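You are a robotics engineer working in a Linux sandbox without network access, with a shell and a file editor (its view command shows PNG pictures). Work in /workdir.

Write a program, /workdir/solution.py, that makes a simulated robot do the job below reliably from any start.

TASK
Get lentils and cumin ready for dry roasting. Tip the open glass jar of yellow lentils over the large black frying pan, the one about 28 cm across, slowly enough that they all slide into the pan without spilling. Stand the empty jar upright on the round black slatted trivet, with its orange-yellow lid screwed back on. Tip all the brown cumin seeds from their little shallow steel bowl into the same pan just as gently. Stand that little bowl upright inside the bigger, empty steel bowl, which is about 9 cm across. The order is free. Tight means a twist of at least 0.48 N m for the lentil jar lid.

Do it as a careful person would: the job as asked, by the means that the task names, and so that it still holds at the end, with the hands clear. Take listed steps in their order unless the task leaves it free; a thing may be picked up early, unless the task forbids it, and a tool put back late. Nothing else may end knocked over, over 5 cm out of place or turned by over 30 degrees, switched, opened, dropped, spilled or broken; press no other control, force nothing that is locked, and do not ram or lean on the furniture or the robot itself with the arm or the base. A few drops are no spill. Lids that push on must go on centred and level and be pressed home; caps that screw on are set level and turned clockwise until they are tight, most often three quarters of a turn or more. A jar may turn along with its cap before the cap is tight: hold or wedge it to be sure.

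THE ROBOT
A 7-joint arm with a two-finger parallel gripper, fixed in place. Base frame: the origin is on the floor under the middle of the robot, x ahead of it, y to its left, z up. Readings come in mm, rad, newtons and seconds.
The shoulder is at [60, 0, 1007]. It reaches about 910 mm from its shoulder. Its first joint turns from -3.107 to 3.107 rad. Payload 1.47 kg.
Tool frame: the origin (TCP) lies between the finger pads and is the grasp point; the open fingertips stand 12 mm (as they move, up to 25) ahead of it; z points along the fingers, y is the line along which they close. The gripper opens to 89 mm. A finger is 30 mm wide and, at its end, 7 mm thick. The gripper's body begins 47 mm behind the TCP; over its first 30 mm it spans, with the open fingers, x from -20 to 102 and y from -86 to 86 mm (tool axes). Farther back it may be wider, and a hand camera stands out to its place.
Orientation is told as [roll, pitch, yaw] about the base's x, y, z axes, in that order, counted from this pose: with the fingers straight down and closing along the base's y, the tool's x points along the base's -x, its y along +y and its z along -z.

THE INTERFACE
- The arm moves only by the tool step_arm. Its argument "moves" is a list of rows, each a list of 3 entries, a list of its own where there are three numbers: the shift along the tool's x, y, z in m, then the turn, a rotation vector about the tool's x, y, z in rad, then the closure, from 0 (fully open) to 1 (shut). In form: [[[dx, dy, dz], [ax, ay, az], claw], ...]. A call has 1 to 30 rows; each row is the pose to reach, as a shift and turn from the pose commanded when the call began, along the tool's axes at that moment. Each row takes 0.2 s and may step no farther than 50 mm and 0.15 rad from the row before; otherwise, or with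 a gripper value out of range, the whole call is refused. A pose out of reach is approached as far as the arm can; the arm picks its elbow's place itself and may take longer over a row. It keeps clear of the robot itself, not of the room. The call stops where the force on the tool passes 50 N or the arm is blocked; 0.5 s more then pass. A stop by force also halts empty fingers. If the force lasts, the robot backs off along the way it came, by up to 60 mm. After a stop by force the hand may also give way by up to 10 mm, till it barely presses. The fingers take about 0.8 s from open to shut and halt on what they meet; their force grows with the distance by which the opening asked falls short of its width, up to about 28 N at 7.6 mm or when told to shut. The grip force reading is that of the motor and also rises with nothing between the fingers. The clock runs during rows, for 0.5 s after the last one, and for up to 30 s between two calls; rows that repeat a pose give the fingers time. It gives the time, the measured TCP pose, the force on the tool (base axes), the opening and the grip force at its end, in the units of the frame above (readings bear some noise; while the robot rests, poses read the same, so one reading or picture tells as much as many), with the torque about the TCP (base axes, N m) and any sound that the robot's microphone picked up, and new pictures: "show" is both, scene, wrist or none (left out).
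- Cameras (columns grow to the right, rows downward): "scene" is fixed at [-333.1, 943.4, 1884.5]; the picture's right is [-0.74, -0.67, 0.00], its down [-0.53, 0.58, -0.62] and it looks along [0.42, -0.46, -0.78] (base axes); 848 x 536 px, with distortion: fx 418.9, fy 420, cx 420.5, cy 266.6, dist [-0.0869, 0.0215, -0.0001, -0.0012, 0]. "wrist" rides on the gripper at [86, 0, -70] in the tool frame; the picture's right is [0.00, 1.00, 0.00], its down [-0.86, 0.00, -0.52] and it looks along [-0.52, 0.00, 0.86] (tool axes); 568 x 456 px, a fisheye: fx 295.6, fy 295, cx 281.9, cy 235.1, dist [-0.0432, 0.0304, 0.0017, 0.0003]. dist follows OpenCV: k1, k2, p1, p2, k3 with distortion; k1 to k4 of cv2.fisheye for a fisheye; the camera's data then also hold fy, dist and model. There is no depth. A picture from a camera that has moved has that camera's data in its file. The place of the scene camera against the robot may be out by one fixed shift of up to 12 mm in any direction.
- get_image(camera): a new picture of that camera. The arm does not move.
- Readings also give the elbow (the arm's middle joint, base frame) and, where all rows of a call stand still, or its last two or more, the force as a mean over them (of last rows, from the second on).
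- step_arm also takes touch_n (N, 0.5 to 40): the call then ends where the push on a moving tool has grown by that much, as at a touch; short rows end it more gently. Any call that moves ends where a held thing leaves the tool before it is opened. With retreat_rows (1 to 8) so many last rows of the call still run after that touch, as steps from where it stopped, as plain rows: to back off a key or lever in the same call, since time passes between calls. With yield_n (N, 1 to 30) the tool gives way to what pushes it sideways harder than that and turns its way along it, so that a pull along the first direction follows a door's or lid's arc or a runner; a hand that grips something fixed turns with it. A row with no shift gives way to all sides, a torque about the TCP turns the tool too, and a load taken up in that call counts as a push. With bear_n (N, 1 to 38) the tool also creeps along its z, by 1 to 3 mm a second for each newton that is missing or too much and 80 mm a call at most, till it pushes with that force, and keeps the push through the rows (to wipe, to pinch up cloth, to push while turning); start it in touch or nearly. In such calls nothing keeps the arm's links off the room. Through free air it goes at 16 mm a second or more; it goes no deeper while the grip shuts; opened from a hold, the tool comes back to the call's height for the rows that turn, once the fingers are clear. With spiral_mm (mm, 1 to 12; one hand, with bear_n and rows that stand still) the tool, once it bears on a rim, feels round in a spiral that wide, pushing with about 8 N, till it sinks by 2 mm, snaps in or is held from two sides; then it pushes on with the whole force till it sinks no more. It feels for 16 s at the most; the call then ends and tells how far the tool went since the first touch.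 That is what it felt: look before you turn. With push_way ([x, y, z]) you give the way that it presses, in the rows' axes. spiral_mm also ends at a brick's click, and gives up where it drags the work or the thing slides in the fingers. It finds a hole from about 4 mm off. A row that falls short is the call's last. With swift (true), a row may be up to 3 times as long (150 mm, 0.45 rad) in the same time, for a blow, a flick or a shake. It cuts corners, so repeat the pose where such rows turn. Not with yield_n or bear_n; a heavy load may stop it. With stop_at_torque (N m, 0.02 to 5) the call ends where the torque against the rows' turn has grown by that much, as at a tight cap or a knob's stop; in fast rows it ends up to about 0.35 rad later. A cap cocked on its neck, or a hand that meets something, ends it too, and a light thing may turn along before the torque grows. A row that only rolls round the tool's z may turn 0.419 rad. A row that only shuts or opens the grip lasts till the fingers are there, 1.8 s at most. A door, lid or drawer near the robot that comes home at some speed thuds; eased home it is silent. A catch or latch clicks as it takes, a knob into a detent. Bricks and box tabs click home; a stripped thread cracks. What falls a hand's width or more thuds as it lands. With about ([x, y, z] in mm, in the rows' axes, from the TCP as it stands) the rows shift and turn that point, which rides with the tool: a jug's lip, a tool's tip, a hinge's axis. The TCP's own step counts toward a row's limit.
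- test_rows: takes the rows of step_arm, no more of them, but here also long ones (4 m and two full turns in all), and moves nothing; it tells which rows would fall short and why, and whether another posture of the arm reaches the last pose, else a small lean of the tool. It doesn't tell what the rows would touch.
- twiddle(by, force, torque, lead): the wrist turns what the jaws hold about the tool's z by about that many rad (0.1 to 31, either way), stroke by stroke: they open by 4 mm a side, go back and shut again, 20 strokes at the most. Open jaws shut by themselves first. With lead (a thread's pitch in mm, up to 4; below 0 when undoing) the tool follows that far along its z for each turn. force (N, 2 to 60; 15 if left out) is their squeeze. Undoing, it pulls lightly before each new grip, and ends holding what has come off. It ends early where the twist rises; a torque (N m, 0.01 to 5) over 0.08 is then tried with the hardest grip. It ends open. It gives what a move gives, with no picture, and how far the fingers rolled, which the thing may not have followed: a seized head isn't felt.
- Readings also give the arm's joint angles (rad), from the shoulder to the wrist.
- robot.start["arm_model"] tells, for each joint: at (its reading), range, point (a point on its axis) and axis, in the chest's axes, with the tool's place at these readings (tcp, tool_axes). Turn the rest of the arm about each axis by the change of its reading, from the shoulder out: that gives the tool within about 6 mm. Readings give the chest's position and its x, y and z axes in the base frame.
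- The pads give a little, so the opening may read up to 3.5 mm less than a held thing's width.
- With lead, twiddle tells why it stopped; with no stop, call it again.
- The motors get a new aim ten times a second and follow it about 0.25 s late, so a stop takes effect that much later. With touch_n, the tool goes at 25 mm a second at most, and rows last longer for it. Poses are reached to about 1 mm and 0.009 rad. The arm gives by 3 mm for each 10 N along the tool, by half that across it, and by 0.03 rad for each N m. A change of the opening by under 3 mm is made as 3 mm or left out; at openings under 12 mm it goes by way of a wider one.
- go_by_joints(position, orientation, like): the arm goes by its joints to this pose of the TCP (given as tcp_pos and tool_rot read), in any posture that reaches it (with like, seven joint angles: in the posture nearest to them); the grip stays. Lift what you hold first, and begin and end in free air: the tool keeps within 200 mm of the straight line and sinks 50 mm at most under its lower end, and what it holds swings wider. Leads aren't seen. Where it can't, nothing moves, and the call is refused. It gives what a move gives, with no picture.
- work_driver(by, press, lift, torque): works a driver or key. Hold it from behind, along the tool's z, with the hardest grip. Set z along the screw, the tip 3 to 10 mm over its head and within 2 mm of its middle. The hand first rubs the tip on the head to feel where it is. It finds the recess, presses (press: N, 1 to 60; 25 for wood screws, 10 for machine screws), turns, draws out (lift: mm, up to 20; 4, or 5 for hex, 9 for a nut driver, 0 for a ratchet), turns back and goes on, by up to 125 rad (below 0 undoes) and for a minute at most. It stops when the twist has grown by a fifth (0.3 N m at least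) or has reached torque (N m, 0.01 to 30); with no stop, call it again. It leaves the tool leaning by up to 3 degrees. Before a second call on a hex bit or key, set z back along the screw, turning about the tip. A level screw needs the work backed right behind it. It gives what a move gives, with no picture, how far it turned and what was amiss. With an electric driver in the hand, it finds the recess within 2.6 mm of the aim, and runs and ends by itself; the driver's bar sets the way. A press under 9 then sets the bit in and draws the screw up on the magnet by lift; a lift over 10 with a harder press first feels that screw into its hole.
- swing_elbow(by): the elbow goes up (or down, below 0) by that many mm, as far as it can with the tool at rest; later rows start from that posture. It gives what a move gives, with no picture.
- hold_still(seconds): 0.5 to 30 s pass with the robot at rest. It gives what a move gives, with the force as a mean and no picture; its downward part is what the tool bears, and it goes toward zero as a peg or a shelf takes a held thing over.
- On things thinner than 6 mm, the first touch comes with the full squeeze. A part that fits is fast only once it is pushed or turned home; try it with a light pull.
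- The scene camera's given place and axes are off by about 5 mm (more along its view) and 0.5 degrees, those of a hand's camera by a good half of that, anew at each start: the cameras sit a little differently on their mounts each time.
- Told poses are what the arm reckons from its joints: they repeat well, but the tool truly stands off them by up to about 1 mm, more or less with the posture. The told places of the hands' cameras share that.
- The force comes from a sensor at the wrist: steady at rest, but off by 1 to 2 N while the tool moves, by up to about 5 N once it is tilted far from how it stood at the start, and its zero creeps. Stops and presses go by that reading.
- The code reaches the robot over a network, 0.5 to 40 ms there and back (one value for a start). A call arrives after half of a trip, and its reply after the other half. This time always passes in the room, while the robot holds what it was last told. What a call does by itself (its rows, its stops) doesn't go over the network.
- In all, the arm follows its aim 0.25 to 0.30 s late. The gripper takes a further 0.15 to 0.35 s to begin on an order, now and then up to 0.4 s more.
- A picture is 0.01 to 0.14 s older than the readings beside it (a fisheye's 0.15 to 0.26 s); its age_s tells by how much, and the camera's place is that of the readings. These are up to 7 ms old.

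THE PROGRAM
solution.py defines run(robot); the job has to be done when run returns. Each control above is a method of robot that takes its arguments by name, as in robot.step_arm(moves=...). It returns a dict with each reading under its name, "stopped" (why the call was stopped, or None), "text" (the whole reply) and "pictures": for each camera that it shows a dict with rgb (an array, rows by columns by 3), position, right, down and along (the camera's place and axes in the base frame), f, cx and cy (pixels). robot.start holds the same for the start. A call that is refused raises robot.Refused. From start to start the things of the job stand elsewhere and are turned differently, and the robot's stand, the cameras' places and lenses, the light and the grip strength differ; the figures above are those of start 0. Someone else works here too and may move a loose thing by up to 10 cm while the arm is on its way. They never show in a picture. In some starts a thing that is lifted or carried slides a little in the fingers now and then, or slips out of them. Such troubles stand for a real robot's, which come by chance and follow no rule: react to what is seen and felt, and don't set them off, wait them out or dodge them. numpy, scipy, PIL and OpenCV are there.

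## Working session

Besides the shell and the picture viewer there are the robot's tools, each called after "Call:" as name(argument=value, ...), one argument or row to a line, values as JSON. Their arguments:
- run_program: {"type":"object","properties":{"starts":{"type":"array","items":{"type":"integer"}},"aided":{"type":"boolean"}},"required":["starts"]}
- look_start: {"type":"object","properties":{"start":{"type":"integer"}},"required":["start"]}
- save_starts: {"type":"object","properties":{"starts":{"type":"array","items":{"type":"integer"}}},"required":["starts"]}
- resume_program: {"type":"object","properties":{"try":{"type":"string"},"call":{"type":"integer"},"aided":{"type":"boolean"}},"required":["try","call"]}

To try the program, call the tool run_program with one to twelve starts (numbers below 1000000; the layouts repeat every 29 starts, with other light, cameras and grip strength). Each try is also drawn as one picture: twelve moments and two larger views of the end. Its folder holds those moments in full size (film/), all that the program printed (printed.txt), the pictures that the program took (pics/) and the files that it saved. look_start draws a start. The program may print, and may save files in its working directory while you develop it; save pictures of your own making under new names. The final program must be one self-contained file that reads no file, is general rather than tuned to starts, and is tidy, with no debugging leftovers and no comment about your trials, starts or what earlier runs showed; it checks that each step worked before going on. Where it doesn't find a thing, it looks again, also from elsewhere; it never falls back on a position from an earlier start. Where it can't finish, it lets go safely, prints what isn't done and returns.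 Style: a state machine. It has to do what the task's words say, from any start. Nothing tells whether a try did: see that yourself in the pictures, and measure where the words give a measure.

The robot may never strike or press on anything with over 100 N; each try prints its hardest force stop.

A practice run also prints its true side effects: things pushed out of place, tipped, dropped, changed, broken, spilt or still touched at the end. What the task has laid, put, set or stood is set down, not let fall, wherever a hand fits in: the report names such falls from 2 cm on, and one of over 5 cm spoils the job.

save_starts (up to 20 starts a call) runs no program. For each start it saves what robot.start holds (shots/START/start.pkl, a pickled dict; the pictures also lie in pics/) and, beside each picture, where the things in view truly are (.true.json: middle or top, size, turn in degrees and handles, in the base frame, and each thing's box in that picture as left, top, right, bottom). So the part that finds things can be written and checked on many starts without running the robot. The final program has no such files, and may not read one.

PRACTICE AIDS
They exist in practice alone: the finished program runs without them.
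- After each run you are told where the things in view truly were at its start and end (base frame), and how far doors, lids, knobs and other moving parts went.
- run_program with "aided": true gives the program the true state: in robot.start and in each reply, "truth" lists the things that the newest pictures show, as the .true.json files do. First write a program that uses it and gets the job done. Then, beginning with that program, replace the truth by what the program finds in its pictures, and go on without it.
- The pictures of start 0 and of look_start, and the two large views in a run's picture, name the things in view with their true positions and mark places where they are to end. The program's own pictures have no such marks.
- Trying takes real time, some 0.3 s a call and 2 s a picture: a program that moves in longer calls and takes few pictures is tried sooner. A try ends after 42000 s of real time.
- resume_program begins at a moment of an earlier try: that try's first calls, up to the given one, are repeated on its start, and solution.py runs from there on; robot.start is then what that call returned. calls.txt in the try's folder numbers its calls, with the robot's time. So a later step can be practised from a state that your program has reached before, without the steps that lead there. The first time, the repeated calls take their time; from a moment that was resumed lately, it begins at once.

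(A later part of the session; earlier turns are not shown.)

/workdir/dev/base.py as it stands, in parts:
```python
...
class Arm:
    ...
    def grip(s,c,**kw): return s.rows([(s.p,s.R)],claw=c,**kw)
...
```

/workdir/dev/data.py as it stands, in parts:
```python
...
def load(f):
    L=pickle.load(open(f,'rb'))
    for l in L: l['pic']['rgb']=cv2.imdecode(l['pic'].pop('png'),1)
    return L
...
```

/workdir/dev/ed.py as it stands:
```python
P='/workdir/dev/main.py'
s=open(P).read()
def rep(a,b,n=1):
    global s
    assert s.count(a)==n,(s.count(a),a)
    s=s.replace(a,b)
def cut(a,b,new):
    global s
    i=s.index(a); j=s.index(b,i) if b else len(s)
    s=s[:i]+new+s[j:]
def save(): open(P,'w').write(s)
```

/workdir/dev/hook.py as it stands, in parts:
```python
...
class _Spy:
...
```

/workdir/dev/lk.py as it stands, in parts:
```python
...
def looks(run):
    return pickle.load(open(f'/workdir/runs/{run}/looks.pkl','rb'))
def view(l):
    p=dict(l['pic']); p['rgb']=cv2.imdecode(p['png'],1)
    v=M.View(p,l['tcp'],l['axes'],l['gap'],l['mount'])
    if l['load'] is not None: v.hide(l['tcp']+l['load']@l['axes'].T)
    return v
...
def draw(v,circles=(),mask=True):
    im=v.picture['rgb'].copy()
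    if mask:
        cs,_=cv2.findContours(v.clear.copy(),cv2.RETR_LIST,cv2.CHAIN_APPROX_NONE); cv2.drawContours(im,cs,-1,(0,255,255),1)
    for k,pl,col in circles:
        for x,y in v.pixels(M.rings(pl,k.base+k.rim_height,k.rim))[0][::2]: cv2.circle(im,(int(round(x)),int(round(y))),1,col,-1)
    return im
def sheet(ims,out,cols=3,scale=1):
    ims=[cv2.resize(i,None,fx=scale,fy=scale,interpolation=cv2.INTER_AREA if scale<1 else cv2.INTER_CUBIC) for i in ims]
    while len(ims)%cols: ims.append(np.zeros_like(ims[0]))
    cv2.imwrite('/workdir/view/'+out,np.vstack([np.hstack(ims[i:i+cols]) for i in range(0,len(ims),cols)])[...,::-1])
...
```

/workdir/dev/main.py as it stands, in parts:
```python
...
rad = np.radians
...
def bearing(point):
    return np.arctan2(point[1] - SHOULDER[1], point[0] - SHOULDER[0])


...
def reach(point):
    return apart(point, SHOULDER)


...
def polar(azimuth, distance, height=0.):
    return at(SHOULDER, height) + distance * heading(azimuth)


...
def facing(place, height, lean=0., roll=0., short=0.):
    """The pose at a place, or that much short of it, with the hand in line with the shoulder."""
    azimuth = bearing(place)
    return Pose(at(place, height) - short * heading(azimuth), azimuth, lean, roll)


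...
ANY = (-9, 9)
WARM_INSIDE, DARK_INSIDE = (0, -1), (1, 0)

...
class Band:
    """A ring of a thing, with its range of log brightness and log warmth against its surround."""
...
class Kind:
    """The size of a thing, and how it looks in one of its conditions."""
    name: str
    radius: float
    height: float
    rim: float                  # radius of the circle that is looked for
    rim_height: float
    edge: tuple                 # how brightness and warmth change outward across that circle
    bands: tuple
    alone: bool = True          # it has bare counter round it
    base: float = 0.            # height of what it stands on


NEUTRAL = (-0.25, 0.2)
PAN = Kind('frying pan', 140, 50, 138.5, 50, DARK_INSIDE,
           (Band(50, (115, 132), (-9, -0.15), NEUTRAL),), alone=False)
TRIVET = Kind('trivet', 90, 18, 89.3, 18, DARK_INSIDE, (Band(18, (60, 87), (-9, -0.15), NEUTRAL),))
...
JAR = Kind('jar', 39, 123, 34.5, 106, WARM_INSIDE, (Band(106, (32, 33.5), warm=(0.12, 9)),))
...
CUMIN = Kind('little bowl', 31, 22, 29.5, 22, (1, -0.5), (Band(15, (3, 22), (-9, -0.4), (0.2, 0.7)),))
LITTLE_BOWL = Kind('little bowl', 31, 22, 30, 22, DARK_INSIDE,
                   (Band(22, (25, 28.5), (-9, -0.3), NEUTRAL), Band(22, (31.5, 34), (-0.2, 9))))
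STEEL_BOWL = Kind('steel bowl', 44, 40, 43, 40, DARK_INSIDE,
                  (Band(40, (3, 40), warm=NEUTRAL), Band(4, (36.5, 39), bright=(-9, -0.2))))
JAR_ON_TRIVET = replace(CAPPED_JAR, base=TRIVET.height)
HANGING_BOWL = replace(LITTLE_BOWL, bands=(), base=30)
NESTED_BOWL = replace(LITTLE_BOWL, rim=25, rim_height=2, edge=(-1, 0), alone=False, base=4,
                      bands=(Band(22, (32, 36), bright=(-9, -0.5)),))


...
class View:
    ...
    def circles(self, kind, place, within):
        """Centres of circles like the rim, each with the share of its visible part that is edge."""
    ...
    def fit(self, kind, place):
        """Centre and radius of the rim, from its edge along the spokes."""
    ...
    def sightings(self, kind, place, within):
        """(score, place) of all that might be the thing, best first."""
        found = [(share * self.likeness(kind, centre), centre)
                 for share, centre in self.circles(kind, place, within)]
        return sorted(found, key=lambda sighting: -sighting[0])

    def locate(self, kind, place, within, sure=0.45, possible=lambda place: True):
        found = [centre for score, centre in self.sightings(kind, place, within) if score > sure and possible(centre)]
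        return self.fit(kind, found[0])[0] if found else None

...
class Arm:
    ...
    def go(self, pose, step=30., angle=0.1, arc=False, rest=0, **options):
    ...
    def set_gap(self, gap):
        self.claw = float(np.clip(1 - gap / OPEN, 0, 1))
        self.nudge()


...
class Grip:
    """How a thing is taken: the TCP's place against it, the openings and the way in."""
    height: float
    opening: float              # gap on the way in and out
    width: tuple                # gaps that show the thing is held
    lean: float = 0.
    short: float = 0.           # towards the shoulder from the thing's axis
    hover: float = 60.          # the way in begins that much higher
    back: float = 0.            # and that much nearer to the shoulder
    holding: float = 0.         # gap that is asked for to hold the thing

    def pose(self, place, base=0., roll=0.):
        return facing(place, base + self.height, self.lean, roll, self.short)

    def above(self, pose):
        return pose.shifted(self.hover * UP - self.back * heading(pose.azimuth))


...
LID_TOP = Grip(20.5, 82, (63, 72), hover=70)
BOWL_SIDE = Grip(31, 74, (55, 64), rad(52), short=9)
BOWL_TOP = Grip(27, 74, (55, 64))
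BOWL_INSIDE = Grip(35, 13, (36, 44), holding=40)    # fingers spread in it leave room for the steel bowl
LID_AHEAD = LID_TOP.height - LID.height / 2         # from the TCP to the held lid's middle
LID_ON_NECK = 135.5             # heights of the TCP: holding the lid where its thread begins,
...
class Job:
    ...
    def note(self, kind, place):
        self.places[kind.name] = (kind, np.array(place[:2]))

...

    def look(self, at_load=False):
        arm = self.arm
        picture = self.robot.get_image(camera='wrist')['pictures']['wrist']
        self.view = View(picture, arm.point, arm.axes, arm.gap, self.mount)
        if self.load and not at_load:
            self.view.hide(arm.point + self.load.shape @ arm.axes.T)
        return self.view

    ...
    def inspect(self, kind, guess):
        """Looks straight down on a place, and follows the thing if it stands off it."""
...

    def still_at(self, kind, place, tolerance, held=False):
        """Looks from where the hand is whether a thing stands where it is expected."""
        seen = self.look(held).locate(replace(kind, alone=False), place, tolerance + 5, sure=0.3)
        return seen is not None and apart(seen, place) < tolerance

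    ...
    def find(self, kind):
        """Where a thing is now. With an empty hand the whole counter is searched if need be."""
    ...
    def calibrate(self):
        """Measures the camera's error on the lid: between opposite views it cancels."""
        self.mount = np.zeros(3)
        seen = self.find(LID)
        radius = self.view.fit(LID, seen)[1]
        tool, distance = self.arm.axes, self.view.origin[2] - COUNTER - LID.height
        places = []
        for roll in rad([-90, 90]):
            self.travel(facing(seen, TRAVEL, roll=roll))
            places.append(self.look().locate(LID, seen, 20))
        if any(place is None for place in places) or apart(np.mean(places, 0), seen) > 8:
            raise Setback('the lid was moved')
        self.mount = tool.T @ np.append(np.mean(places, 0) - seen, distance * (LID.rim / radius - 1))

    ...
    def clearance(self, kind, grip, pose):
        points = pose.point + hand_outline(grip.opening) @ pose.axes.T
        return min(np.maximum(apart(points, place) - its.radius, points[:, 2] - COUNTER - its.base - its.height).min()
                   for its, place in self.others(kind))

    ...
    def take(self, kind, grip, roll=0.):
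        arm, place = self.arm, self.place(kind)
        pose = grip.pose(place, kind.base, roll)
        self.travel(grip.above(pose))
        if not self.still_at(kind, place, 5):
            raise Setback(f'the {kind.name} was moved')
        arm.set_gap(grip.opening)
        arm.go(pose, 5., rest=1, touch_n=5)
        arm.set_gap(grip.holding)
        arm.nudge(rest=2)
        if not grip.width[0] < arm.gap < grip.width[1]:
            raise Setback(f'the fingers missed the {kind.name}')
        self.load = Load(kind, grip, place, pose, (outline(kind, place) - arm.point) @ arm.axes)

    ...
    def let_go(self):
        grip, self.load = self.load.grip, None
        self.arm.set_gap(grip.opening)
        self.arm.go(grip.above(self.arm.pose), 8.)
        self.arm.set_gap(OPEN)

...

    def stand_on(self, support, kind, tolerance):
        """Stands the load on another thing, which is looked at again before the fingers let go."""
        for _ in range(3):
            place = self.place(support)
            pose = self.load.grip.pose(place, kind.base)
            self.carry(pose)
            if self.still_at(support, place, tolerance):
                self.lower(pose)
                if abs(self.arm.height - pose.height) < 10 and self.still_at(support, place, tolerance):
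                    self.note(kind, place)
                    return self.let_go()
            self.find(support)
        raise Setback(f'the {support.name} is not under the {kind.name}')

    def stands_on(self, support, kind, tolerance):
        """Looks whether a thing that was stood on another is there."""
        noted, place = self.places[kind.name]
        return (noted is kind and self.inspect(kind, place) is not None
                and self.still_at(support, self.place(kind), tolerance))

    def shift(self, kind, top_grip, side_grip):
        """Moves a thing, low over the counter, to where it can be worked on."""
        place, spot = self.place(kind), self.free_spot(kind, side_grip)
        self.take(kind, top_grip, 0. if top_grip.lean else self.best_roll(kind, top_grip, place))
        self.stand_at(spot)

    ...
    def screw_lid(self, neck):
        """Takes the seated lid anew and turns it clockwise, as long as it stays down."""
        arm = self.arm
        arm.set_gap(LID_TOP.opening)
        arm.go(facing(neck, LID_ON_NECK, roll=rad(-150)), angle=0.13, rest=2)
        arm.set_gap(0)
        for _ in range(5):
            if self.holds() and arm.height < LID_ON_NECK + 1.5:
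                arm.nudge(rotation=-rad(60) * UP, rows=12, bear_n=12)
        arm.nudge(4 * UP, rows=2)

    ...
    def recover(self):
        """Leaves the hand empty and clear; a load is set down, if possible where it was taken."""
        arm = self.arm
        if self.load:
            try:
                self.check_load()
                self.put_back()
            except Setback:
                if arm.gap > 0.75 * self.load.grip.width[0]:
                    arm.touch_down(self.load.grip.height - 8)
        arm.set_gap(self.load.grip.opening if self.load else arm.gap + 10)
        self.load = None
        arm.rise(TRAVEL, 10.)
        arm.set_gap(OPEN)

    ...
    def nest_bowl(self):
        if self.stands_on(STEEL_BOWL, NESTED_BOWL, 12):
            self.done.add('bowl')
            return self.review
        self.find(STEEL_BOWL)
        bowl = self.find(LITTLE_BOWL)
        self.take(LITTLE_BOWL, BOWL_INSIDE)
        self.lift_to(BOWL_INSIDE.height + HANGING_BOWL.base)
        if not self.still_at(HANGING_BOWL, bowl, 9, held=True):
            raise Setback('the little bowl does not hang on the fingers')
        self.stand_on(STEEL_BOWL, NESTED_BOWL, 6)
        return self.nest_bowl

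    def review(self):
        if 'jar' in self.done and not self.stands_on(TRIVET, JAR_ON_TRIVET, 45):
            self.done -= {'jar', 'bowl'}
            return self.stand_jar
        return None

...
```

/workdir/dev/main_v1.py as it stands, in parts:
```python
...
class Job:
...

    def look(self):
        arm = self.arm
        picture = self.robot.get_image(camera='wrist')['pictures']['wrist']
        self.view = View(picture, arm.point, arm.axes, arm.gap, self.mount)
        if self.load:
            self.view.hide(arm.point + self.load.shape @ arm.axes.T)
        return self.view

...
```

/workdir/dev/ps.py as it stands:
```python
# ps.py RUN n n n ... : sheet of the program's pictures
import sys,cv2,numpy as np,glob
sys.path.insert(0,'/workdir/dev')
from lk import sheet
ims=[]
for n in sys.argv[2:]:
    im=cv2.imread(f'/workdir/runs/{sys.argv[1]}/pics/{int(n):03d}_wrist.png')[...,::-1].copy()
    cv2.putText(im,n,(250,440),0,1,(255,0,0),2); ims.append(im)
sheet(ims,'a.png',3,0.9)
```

View /workdir/view/a.png

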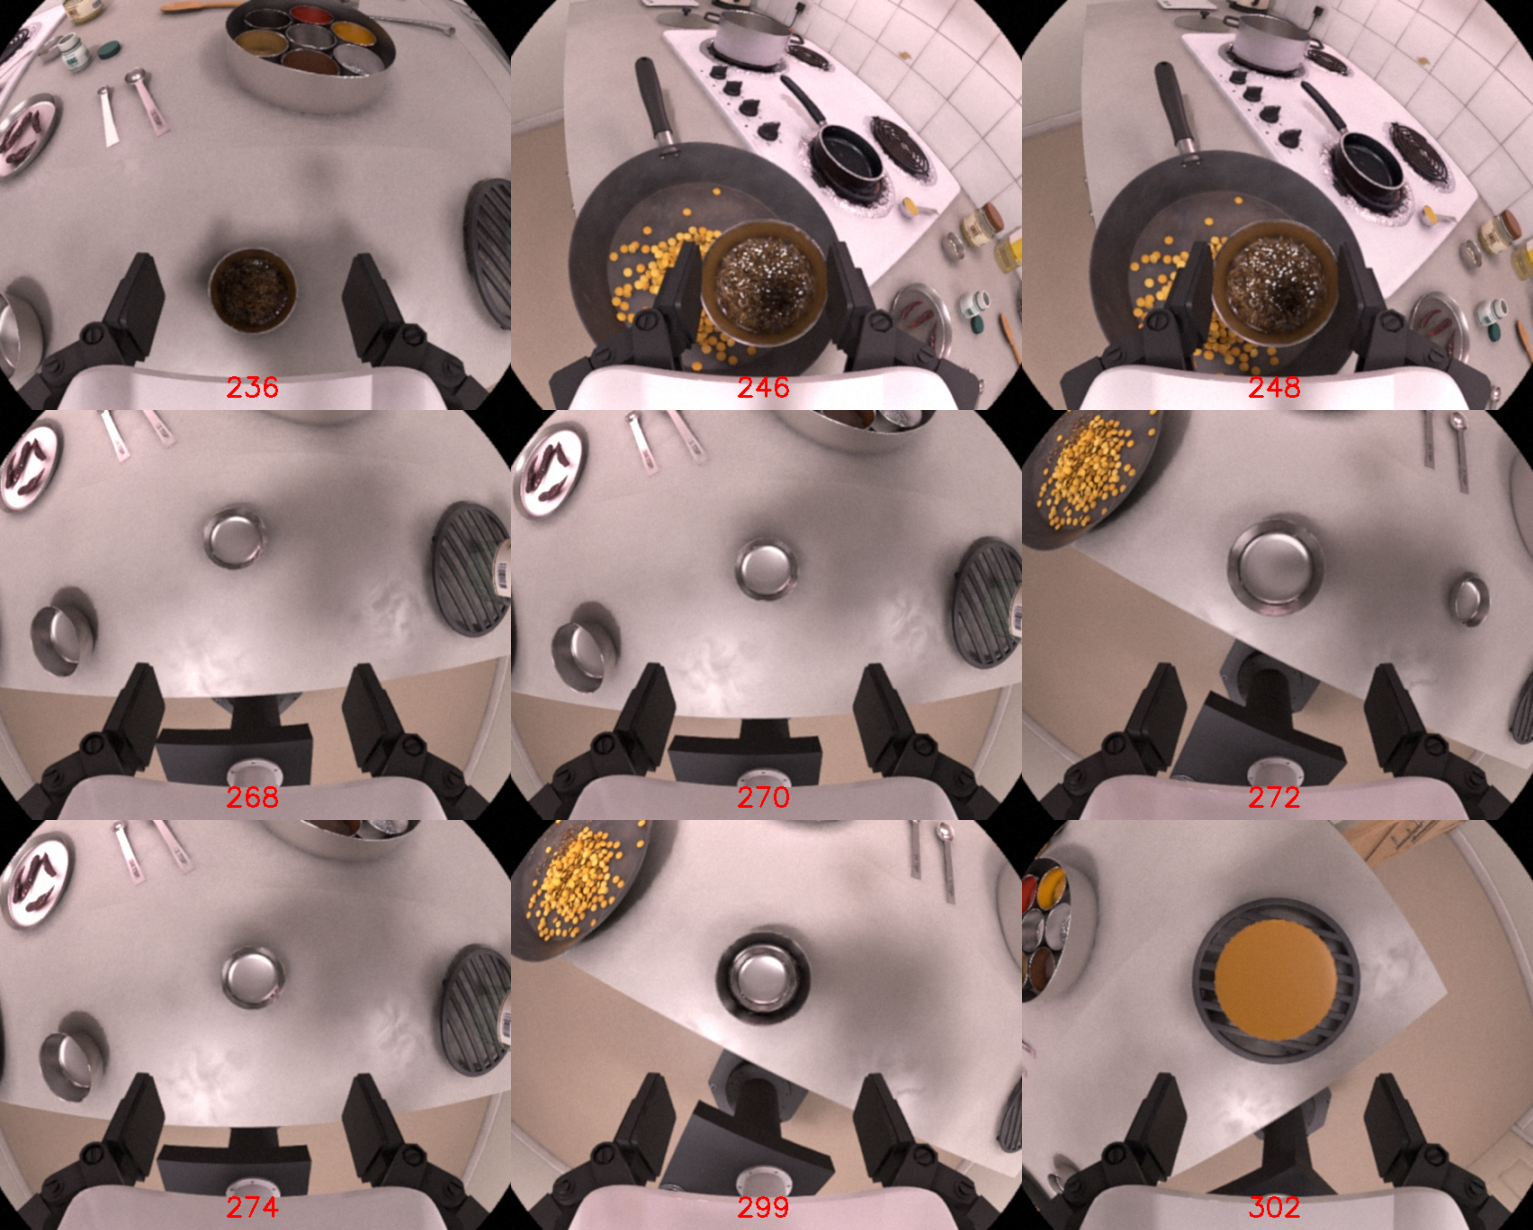

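```bash
cd /workdir && python dev/ps.py 048_start204 38 41 43 62 68 86 89 91 93; sed -n 30,85p runs/048_start204/calls.txt | tr '\n' ';' | sed 's/ s step_arm//g; s/ s get_image/ IMG/g'
```

```text
30 59.3 IMG;31 62.0;32 62.0 IMG;33 63.6;34 63.6 IMG;35 64.4;36 68.4;37 70.2;38 71.4;39 73.2;40 76.0;41 76.9;42 78.1;43 80.9;44 82.1;45 83.5;46 86.0;47 86.8;48 88.2;49 88.2 IMG;50 89.5;51 92.0 s go_by_joints;52 93.3;53 94.5;54 94.5 IMG;55 95.3;56 99.7;57 101.6;58 102.8;59 105.4;60 112.0;61 113.5;62 115.3;63 116.7;64 117.5;65 118.6;66 121.2 s go_by_joints;67 122.6;68 122.6 IMG;69 124.9;70 124.9 IMG;71 128.1;72 128.1 IMG;73 131.3;74 131.4 IMG;75 134.6;76 134.6 IMG;77 140.0;78 140.0 IMG;79 141.3;80 143.7 s go_by_joints;81 145.1;82 146.3;83 146.3 IMG;84 147.1;85 151.5;
```

View /workdir/view/a.png

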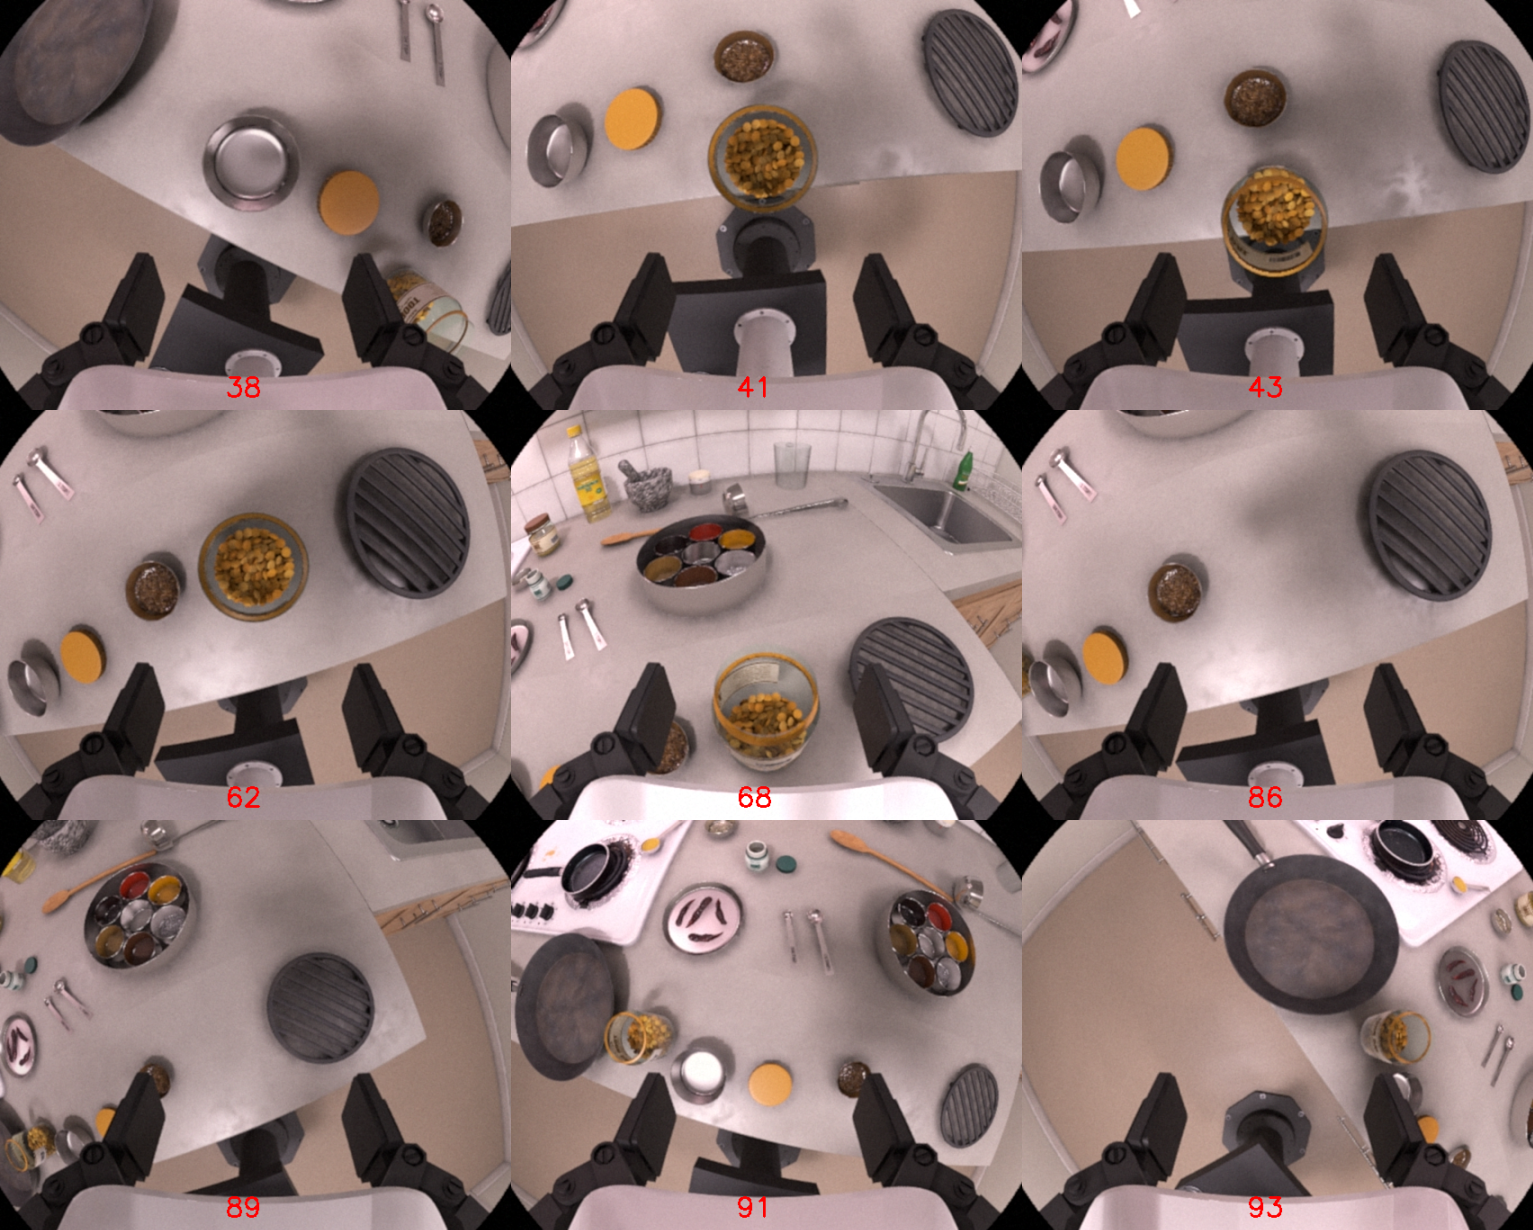

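```bash
cd /workdir && cp dev/main.py dev/main_v2.py && cat > /tmp/e.py <<'E'
import sys; sys.path.insert(0,'/workdir/dev')
import ed
ed.rep("""LITTLE_BOWL = Kind('little bowl', 31, 22, 30, 22, DARK_INSIDE,
                   (Band(22, (25, 28.5), (-9, -0.3), NEUTRAL), Band(22, (31.5, 34), (-0.2, 9))))
""","""LITTLE_BOWL = Kind('little bowl', 31, 22, 24.5, 3, BRIGHT_INSIDE,      # empty, it shows its shiny floor
                   (Band(4, (26, 29), (-9, -0.3), NEUTRAL), Band(4, (3, 20), (-0.35, 9), NEUTRAL)))
""")
ed.rep("WARM_INSIDE, DARK_INSIDE = (0, -1), (1, 0)","WARM_INSIDE, DARK_INSIDE, BRIGHT_INSIDE = (0, -1), (1, 0), (-1, 0)")
ed.rep("""HANGING_BOWL = replace(LITTLE_BOWL, bands=(), base=30)
NESTED_BOWL = replace(LITTLE_BOWL, rim=25, rim_height=2, edge=(-1, 0), alone=False, base=4,
                      bands=(Band(22, (32, 36), bright=(-9, -0.5)),))
""","""NESTED_BOWL = replace(LITTLE_BOWL, alone=False, base=4, bands=(Band(22, (32, 36), bright=(-9, -0.5)),))
""")
ed.rep("""    opening: float              # gap on the way in and out
""","""    opening: float              # gap on the way in
""")
ed.rep("""    holding: float = 0.         # gap that is asked for to hold the thing
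""","""    play: float = 5.            # how far off its place the thing may stand
    release: float = None       # gap on the way out, where there is no room for the opening
""")
ed.rep("""BOWL_SIDE = Grip(31, 74, (55, 64), rad(52), short=9)
BOWL_TOP = Grip(27, 74, (55, 64))
BOWL_INSIDE = Grip(35, 13, (36, 44), holding=40)    # fingers spread in it leave room for the steel bowl
""","""BOWL_SIDE = Grip(31, 74, (55, 64), rad(52), short=9, play=7)
BOWL_TOP = Grip(27, 74, (55, 64), play=7)
BOWL_WALL = Grip(37, 28, (4.5, 12), rad(10), short=32, back=10, play=9, release=13)     # fits into the steel bowl
""")
ed.rep("""    def look(self, at_load=False):""","""    def look(self):""")
ed.rep("if self.load and not at_load:","if self.load:")
ed.rep("def still_at(self, kind, place, tolerance, held=False):","def still_at(self, kind, place, tolerance):")
ed.rep("self.look(held).locate","self.look().locate")
ed.rep("if not self.still_at(kind, place, 5):","if not self.still_at(kind, place, grip.play):")
ed.rep("arm.set_gap(grip.holding)","arm.set_gap(0)")
ed.rep("""        self.arm.set_gap(grip.opening)
        self.arm.go(grip.above""","""        self.arm.set_gap(grip.release or grip.opening)
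        self.arm.go(grip.above""")
ed.rep("""    def stand_on(self, support, kind, tolerance):
""","""    def stand_on(self, support, kind, tolerance, beyond=0.):
""")
ed.rep("""            pose = self.load.grip.pose(place, kind.base)
""","""            pose = self.load.grip.pose(polar(bearing(place), reach(place) + beyond), kind.base, self.load.taken_at.roll)
""")
ed.cut("    def stands_on(","    def shift(",'''    def stands_on(self, support, kind, tolerance):
        """Looks whether a thing stands on another."""
        place = self.inspect(kind, self.place(support))
        return place is not None and self.still_at(support, place, tolerance)

''')
ed.cut("        if self.stands_on(STEEL_BOWL, NESTED_BOWL, 12):","    def review(",'''        if self.stands_on(STEEL_BOWL, NESTED_BOWL, 15):
            self.done.add('bowl')
            return self.review
        self.find(STEEL_BOWL)
        bowl = self.find(LITTLE_BOWL)
        roll = np.copysign(rad(90), bearing(self.place(JAR)) - bearing(bowl))       # the camera away from the jar
        if self.clearance(LITTLE_BOWL, BOWL_WALL, BOWL_WALL.pose(bowl, roll=roll)) < 2:
            self.shift(LITTLE_BOWL, BOWL_TOP, BOWL_SIDE)
        else:
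            self.take(LITTLE_BOWL, BOWL_WALL, roll)
            self.stand_on(STEEL_BOWL, NESTED_BOWL, 6, beyond=6)     # off centre, to leave room for the outer finger
        return self.nest_bowl

''')
ed.save()
E
python /tmp/e.py; grep -n "held_lid\|self.look(" dev/main.py; cat > dev/x23.py <<'E'

def run(robot):
    spy=_Spy(robot); job=Job(spy); spy.job=job
    arm=job.arm
    arm.pose=facing(arm.point,arm.height,rad(20))
    for k,p in ((PAN,(-62,698)),(TRIVET,(587,44)),(JAR_ON_TRIVET,(587,44)),(STEEL_BOWL,(189,408)),(LITTLE_BOWL,(278,499))): job.note(k,np.array(p,float))
    job.mount=np.zeros(3)
    try:
        for _ in range(2): print(job.nest_bowl())
    finally: _pickle.dump(spy.looks,open('looks.pkl','wb'))
E
cat dev/main.py dev/hook.py dev/x23.py > solution.py
```

```text
328:    def held_lid(self, tcp, tool):
558:        return self.look()
579:        seen = self.look().locate(replace(kind, alone=False), place, tolerance + 5, sure=0.3)
587:            views.append(self.look())
621:            places.append(self.look().locate(LID, seen, 20))
782:            expected, seen = self.place(PAN), self.look().locate(PAN, self.place(PAN), 130)
809:        as_taken = (self.look().held_lid(arm.point, arm.axes) + [0, LID_AHEAD, 0]) / 2
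817:            slide = self.look().held_lid(arm.point, arm.axes) - as_taken
```

Call:
resume_program(
  try="runs/048_start202",
  call=229,
  aided=true,
)

```text
start 202: the program crashed; ended at 452 s after 9 calls; force stops 0; side effects: none; picture: runs/049_start202/film.png
truly, at the start (base frame, mm): lentil jar middle [320.0, 230.0, 976.0], turned -44.0 degrees; frying pan middle [-62.0, 698.0, 958.0], turned 135.0 degrees; trivet middle [587.0, 44.0, 924.0], turned 150.0 degrees; cumin bowl middle [286.0, 468.0, 926.0], turned -140.0 degrees; steel serving bowl middle [189.0, 408.0, 935.0], turned -64.0 degrees; lentil jar lid middle [261.0, 332.0, 922.0], turned -45.0 degrees; garam masala cup middle [579.0, 366.0, 937.0], turned -45.0 degrees; ground coriander cup middle [576.0, 430.0, 937.0], turned -45.0 degrees; measuring teaspoon middle [453.0, 494.0, 917.0], turned -107.0 degrees; salt cup middle [635.0, 336.0, 937.0], turned -45.0 degrees; quarter teaspoon middle [411.0, 523.0, 916.0], turned -113.0 degrees; spare spice cup middle [633.0, 400.0, 937.0], turned -45.0 degrees; round spice box middle [633.0, 400.0, 943.0], turned -45.0 degrees; peppercorns cup middle [630.0, 464.0, 937.0], turned -45.0 degrees; turmeric cup middle [689.0, 370.0, 937.0], turned -45.0 degrees
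truly, at the end (base frame, mm): lentil jar middle [587.0, 45.0, 994.0], turned -132.0 degrees; frying pan middle [-62.0, 698.0, 958.0], turned 135.0 degrees; trivet middle [587.0, 44.0, 924.0], turned 150.0 degrees; cumin bowl middle [279.0, 500.0, 926.0], turned -137.0 degrees; steel serving bowl middle [188.0, 408.0, 935.0], turned -64.0 degrees; dried chilli middle [288.0, 597.0, 922.0], turned -31.0 degrees; quarter teaspoon middle [411.0, 523.0, 916.0], turned -113.0 degrees; dried chilli middle [331.0, 627.0, 922.0], turned 73.0 degrees; chilli plate middle [300.0, 633.0, 923.0], turned -45.0 degrees; dried chilli middle [300.0, 646.0, 923.0], turned -149.0 degrees; dried chilli middle [278.0, 663.0, 922.0], turned 35.0 degrees; measuring teaspoon middle [453.0, 494.0, 917.0], turned -107.0 degrees; hing pot middle [438.0, 686.0, 943.0], turned -37.0 degrees; hing pot lid middle [483.0, 658.0, 921.0], turned -45.0 degrees; ground coriander cup middle [576.0, 430.0, 937.0], turned -45.0 degrees; garam masala cup middle [579.0, 366.0, 937.0], turned -45.0 degrees
truly, parts that move: front right knob turns from 0 (shut) to 180 (open) degrees: 0 at the start, 0 to 0 on the way, 0 at the end; front right coil turns from 0 (shut) to 100 (open) degrees: -0 at the start, -0 to -0 on the way, -0 at the end; back right knob turns from 0 (shut) to 180 (open) degrees: 0 at the start, 0 to 0 on the way, 0 at the end; back left knob turns from 0 (shut) to 180 (open) degrees: 0 at the start, 0 to 0 on the way, 0 at the end
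Traceback (most recent call last):
  File "solution.py", line 1079, in run
    for _ in range(2): print(job.nest_bowl())
                             ~~~~~~~~~~~~~^^
  File "solution.py", line 998, in nest_bowl
    self.take(LITTLE_BOWL, BOWL_WALL, roll)
    ~~~~~~~~~^^^^^^^^^^^^^^^^^^^^^^^^^^^^^^
  File "solution.py", line 696, in take
    raise Setback(f'the {kind.name} was moved')
<run_path>.Setback: the little bowl was moved
```

```bash
cd /workdir && cat runs/049_start202/trace.txt | cut -c1-200; python - <<'E'
import sys; sys.path.insert(0,'/workdir/dev')
from lk import *
from dataclasses import replace
L=looks('049_start202'); l=L[-1]; v=view(l); k=replace(M.LITTLE_BOWL,alone=False); p=l['places']['little bowl']
print(p,v.circles(k,p,14),v.sightings(k,p,14))
s=v.sightings(k,p,14)
print(v.fit(k,s[0][1]))
sheet([draw(v,[(k,p,(0,255,0)),(k,s[0][1],(255,0,0))])],'a.png',1,2)
E
```

```text
0 look start jar [587, 45, 994] y-132 t0; pan [-62, 698, 958] y135 t0; trivet [587, 44, 924] y150 t0; cumin [279, 500, 926] y-137 t0; steel [188, 408, 935] y-64 t0
1 442s nest_bowl/stands_on/inspect/look_down_on/travel/go [171.7, 354.0, 1093.7] F[0.2, -0.5, 0.1] T0.01 g88.8 q[1.2, -0.6, 0.1, 2.4, 0.1, 1.1, -0.0]   | 
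2 look nest_bowl/stands_on/inspect/look_down_on/look 
3 444s nest_bowl/find/inspect/look_down_on/travel/go [171.9, 354.0, 1090.9] F[0.5, -0.2, 0.2] T0.04 g88.8 q[1.2, -0.7, 0.1, 2.4, 0.1, 1.1, -0.1]   | 
4 look nest_bowl/find/inspect/look_down_on/look 
5 446s nest_bowl/find/inspect/look_down_on/travel/go [255.7, 446.2, 1089.3] F[0.5, -0.0, 0.4] T0.02 g88.8 q[1.1, -0.2, 0.1, 2.1, 0.0, 1.0, -0.0]   | 
6 look nest_bowl/find/inspect/look_down_on/look 
7 450s nest_bowl/take/travel/go [259.4, 459.2, 1090.4] F[0.2, -0.1, 0.2] T0.01 g88.8 q[1.2, -0.1, -0.0, 1.8, -0.0, 1.2, -1.6]   | 
8 452s nest_bowl/take/travel/go [260.2, 459.2, 1011.8] F[0.4, -0.1, -0.0] T0.02 g88.8 q[1.2, -0.1, 0.0, 2.0, -0.0, 1.0, -1.6]   | 
9 look nest_bowl/take/still_at/look 
[276.72879919 497.29502877] [(np.float32(0.66212225), array([280.90357269, 497.64818075])), (np.float32(0.4725948), array([276.44501426, 500.19592843])), (np.float32(0.36490518), array([284.72519419, 504.65448685]))] [(np.float32(0.19863668), array([280.90357269, 497.64818075])), (np.float32(0.14177844), array([276.44501426, 500.19592843])), (np.float32(0.10947156), array([284.72519419, 504.65448685]))]
(array([281.01580347, 497.84515785]), np.float64(24.480314770701064))
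```

View /workdir/view/a.png

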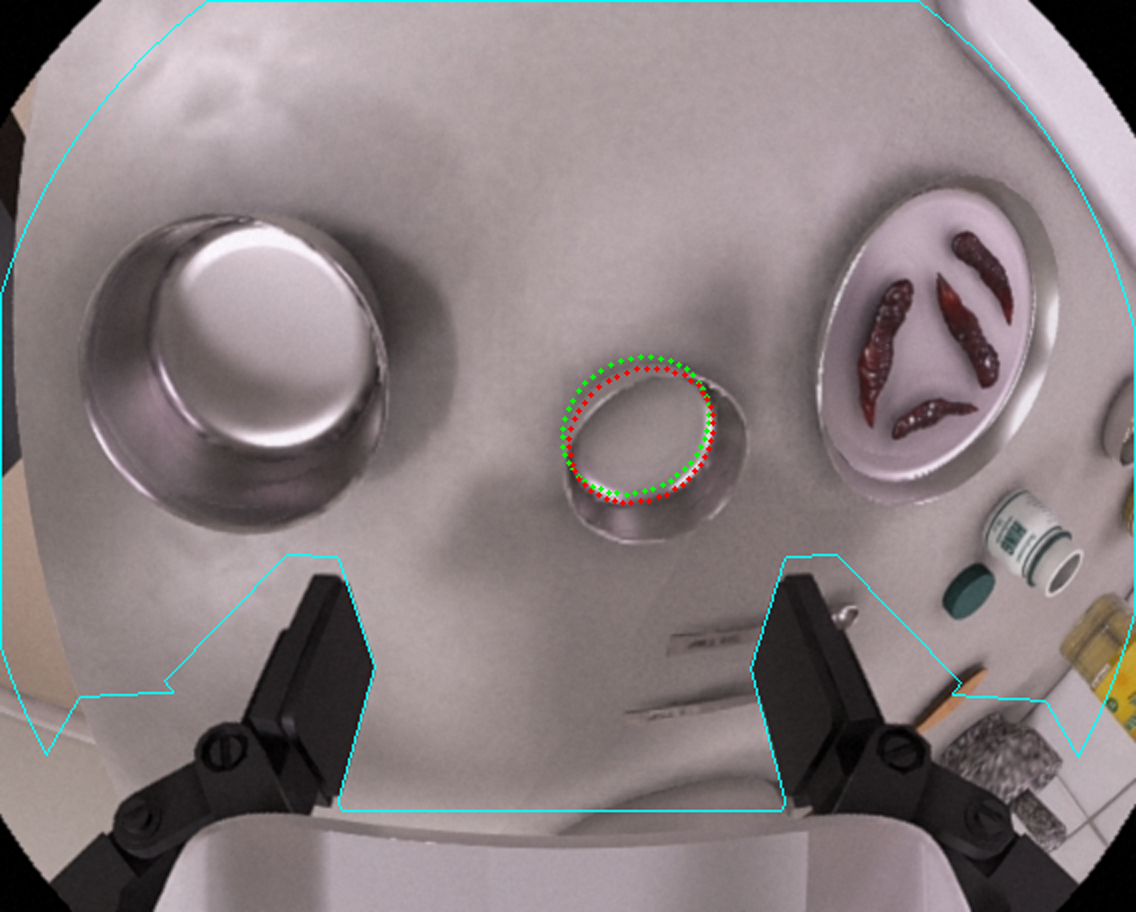

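```bash
cd /workdir && cat > /tmp/e.py <<'E'
import sys; sys.path.insert(0,'/workdir/dev')
import ed
ed.rep("""    base: float = 0.            # height of what it stands on
""","""    base: float = 0.            # height of what it stands on
    shiny: bool = False         # seen at a slant, only its shape is to be trusted
""")
ed.rep("""Band(4, (3, 20), (-0.35, 9), NEUTRAL)))""","""Band(4, (3, 20), (-0.35, 9), NEUTRAL)), shiny=True)""")
ed.rep("""Band(4, (36.5, 39), bright=(-9, -0.2))))""","""Band(4, (36.5, 39), bright=(-9, -0.2))), shiny=True)""")
ed.rep("""        seen = self.look().locate(replace(kind, alone=False), place, tolerance + 5, sure=0.3)
""","""        close_up = replace(kind, alone=False, bands=() if kind.shiny else kind.bands)
        seen = self.look().locate(close_up, place, tolerance + 5, sure=0.3)
""")
ed.save()
E
python /tmp/e.py; cat dev/main.py dev/hook.py dev/x23.py > solution.py
```

```text
(no output)
```

Call:
resume_program(
  try="runs/048_start202",
  call=229,
  aided=true,
)

```text
start 202: the program crashed; ended at 501 s after 35 calls; force stops 0; side effects: cumin bowl tipped; cumin bowl was dropped, not set down; picture: runs/050_start202/film.png
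truly, at the start (base frame, mm): lentil jar middle [320.0, 230.0, 976.0], turned -44.0 degrees; frying pan middle [-62.0, 698.0, 958.0], turned 135.0 degrees; trivet middle [587.0, 44.0, 924.0], turned 150.0 degrees; cumin bowl middle [286.0, 468.0, 926.0], turned -140.0 degrees; steel serving bowl middle [189.0, 408.0, 935.0], turned -64.0 degrees; lentil jar lid middle [261.0, 332.0, 922.0], turned -45.0 degrees; garam masala cup middle [579.0, 366.0, 937.0], turned -45.0 degrees; ground coriander cup middle [576.0, 430.0, 937.0], turned -45.0 degrees; measuring teaspoon middle [453.0, 494.0, 917.0], turned -107.0 degrees; salt cup middle [635.0, 336.0, 937.0], turned -45.0 degrees; quarter teaspoon middle [411.0, 523.0, 916.0], turned -113.0 degrees; spare spice cup middle [633.0, 400.0, 937.0], turned -45.0 degrees; round spice box middle [633.0, 400.0, 943.0], turned -45.0 degrees; peppercorns cup middle [630.0, 464.0, 937.0], turned -45.0 degrees; turmeric cup middle [689.0, 370.0, 937.0], turned -45.0 degrees
truly, at the end (base frame, mm): lentil jar middle [587.0, 45.0, 994.0], turned -132.0 degrees; frying pan middle [-62.0, 698.0, 958.0], turned 135.0 degrees; trivet middle [587.0, 44.0, 924.0], turned 150.0 degrees; cumin bowl middle [275.0, 275.0, 926.0], turned -113.0 degrees; steel serving bowl middle [190.0, 403.0, 935.0], turned -63.0 degrees; dried chilli middle [288.0, 597.0, 922.0], turned -31.0 degrees; quarter teaspoon middle [411.0, 523.0, 916.0], turned -113.0 degrees; chilli plate middle [300.0, 633.0, 923.0], turned -45.0 degrees; dried chilli middle [331.0, 627.0, 922.0], turned 73.0 degrees; measuring teaspoon middle [453.0, 494.0, 917.0], turned -107.0 degrees; dried chilli middle [278.0, 663.0, 922.0], turned 35.0 degrees; dried chilli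 middle [300.0, 646.0, 923.0], turned -149.0 degrees; garam masala cup middle [579.0, 366.0, 937.0], turned -45.0 degrees; ground coriander cup middle [576.0, 430.0, 937.0], turned -45.0 degrees; hing pot middle [438.0, 686.0, 943.0], turned -37.0 degrees
truly, parts that move: top right drawer unit pan drawer slides from 0 (shut) to 475 (open) mm: 0 at the start, 0 to 0 on the way, 0 at the end
Traceback (most recent call last):
  File "solution.py", line 1081, in run
    for _ in range(2): print(job.nest_bowl())
                             ~~~~~~~~~~~~~^^
  File "solution.py", line 1001, in nest_bowl
    self.stand_on(STEEL_BOWL, NESTED_BOWL, 6, beyond=6)     # off centre, to leave room for the outer finger
    ~~~~~~~~~~~~~^^^^^^^^^^^^^^^^^^^^^^^^^^^^^^^^^^^^^^
  File "solution.py", line 759, in stand_on
    self.find(support)
    ~~~~~~~~~^^^^^^^^^
  File "solution.py", line 606, in find
    place = self.inspect(kind, self.place(kind)) if kind.name in self.places else None
            ~~~~~~~~~~~~^^^^^^^^^^^^^^^^^^^^^^^^
  File "solution.py", line 571, in inspect
    place = self.look_down_on(kind, guess).locate(kind, guess, 135, possible=lambda p: self.vacant(kind, p))
            ~~~~~~~~~~~~~~~~~^^^^^^^^^^^^^
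  File "solution.py", line 558, in look_down_on
    self.travel(camera_over(place, height, short=max(reach(place) - 740, 30 if self.load else 0)))
    ~~~~~~~~~~~^^^^^^^^^^^^^^^^^^^^^^^^^^^^^^^^^^^^^^^^^^^^^^^^^^^^^^^^^^^^^^^^^^^^^^^^^^^^^^^^^^^
  File "solution.py", line 681, in travel
    arm.go(pose.raised_to(max(pose.height, TRAVEL)), 25. if self.load else 40., arc=True, rest=2)
    ~~~~~~^^^^^^^^^^^^^^^^^^^^^^^^^^^^^^^^^^^^^^^^^^^^^^^^^^^^^^^^^^^^^^^^^^^^^^^^^^^^^^^^^^^^^^^
  File "solution.py", line 435, in go
    raise Setback(f'the arm did not get there: {why}')
<run_path>.Setback: the arm did not get there: stopped in row 8: the held thing left the tool; the commanded pose is now the measured one
```

```bash
cd /workdir && cat runs/050_start202/trace.txt | sed -E 's/q\[[^]]*\]//; s/nest_bowl\///; s/stopped in row//' | cut -c1-230 | tail -27; python - <<'E'
import sys; sys.path.insert(0,'/workdir/dev')
from lk import *
from dataclasses import replace
L=looks('050_start202'); ims=[]
for l in L[3:]:
    v=view(l); k=replace(M.STEEL_BOWL,alone=False,bands=()); p=l['places']['steel bowl']
    s=v.sightings(k,p,11); print(l['n'],l['tag'],p,s[:2],v.fit(k,s[0][1]) if s else None)
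    ims.append(draw(v,[(k,p,(0,255,0))]))
sheet(ims,'a.png',3,0.9)
E
```

```text
9 look take/still_at/look 
10 454s take/set_gap/nudge [260.2, 458.6, 1012.1] F[0.4, -0.3, 0.3] T0.01 g27.5    | 
11 457s take/go [264.0, 467.6, 951.4] F[0.3, -0.3, 0.4] T0.02 g27.5    | 
12 458s take/set_gap/nudge [264.1, 467.7, 952.1] F[0.6, -0.2, 0.8] T0.0 g8.0    | cumin [274, 495, 926] y-134 t1
13 459s take/nudge [264.0, 467.7, 952.0] F[0.9, -0.0, 1.6] T-0.01 g8.0    | 
14 462s stand_on/carry/lift_to/go [264.1, 467.7, 1007.4] F[0.6, -0.1, 0.2] T0.02 g7.7    | cumin [274, 495, 981] y-133 t2
15 464s stand_on/carry/go [182.9, 389.2, 1007.1] F[0.1, -0.4, -0.1] T0.0 g7.7    | cumin [191, 417, 980] y-125 t2
16 look stand_on/still_at/look 
17 466s stand_on/find/inspect/look_down_on/travel/rise [183.1, 389.5, 1089.1] F[0.4, 0.1, -0.2] T0.01 g7.7    | cumin [190, 417, 1062] y-124 t2
18 470s stand_on/find/inspect/look_down_on/travel/go [165.5, 331.4, 1090.5] F[0.4, -0.1, -0.2] T0.01 g7.7    | cumin [190, 335, 1061] y150 t23
19 look stand_on/find/inspect/look_down_on/look 
20 473s stand_on/carry/lift_to/go [164.6, 331.4, 1014.0] F[0.6, -0.3, 0.1] T0.04 g7.7    | cumin [190, 335, 984] y150 t23
21 478s stand_on/carry/go [187.4, 382.2, 1013.7] F[0.4, 0.1, -0.1] T0.01 g7.2    | cumin [197, 410, 983] y-125 t4
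22 look stand_on/still_at/look 
23 479s stand_on/lower/go [186.9, 382.4, 976.8] F[0.8, 0.0, 0.0] T0.02 g7.2    | cumin [195, 410, 946] y-124 t3
24 480s stand_on/lower/touch_down/nudge [186.8, 382.2, 977.1] F[0.7, -0.1, 0.2] T0.02 g7.2    | 
25 483s stand_on/lower/touch_down/nudge [186.9, 382.3, 960.7] F[0.4, 0.0, 0.1] T0.01 g7.2  STOP: 10: the force on the tool changed by as much as was ask  | cumin [195, 410, 930] y-124 t2; steel [190, 405, 935] y-64 t0
26 484s stand_on/lower/touch_down/nudge [187.0, 382.6, 960.5] F[0.5, 0.2, 1.3] T0.0 g7.2    | 
27 look stand_on/still_at/look 
28 486s stand_on/find/inspect/look_down_on/travel/rise [186.6, 382.1, 1089.0] F[0.5, 0.2, -0.1] T0.0 g7.2    | cumin [195, 410, 1059] y-124 t2; steel [190, 403, 935] y-64 t0
29 490s stand_on/find/inspect/look_down_on/travel/go [168.3, 325.4, 1090.9] F[0.2, 0.1, -0.0] T0.01 g7.2    | cumin [194, 329, 1056] y150 t20
30 look stand_on/find/inspect/look_down_on/look 
31 493s stand_on/carry/lift_to/go [167.6, 324.4, 1011.7] F[0.4, 0.0, 0.1] T0.02 g7.2    | cumin [193, 328, 977] y150 t20
32 498s stand_on/carry/go [185.0, 381.5, 1013.3] F[0.4, 0.1, 0.1] T0.0 g7.2    | cumin [194, 409, 982] y-124 t4
33 look stand_on/still_at/look 
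34 499s stand_on/find/inspect/look_down_on/travel/rise [185.1, 381.2, 1089.5] F[0.5, -0.2, -0.2] T0.02 g7.2    | cumin [194, 409, 1058] y-124 t4
35 501s stand_on/find/inspect/look_down_on/travel/go [177.6, 358.1, 1090.8] F[0.5, 0.1, 0.5] T0.01 g0.0  STOP: 8: the held thing left the tool; the commanded pose is   | cumin [275, 275, 926] y-113 t180
9 nest_bowl/take/still_at/look [191.05520035 414.04996576] [(np.float32(0.5588013), array([196.18020035, 417.02496576]))] (array([195.51402625, 412.63055677]), np.float64(39.67739646486345))
16 nest_bowl/stand_on/still_at/look [191.05520035 414.04996576] [(np.float32(0.54845804), array([197.25520035, 408.42496576])), (np.float32(0.45027936), array([184.35520035, 413.79996576]))] (array([197.25520035, 408.42496576]), 43)
19 nest_bowl/stand_on/find/inspect/look_down_on/look [191.05520035 414.04996576] [(np.float32(0.47961426), array([190.80520035, 411.64996576])), (np.float32(0.47885388), array([194.03020035, 406.27496576]))] (array([191.14702793, 410.4961479 ]), np.float64(41.375403882800974))
22 nest_bowl/stand_on/still_at/look [195.44950824 406.88065882] [(np.float32(0.52935123), array([197.34950824, 406.63065882])), (np.float32(0.49134982), array([186.59950824, 412.00565882]))] (array([197.34950824, 406.63065882]), 43)
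27 nest_bowl/stand_on/still_at/look [195.44950824 406.88065882] [] None
30 nest_bowl/stand_on/find/inspect/look_down_on/look [195.44950824 406.88065882] [(np.float32(0.49733353), array([193.04950824, 407.70565882])), (np.float32(0.47689003), array([195.19950824, 401.25565882]))] (array([193.065795  , 406.17644858]), np.float64(41.8460722527539))
33 nest_bowl/stand_on/still_at/look [193.01590467 406.12689654] [(np.float32(0.57050544), array([198.14090467, 401.57689654])), (np.float32(0.4748362), array([186.31590467, 408.02689654]))] (array([198.14090467, 401.57689654]), 43)
```

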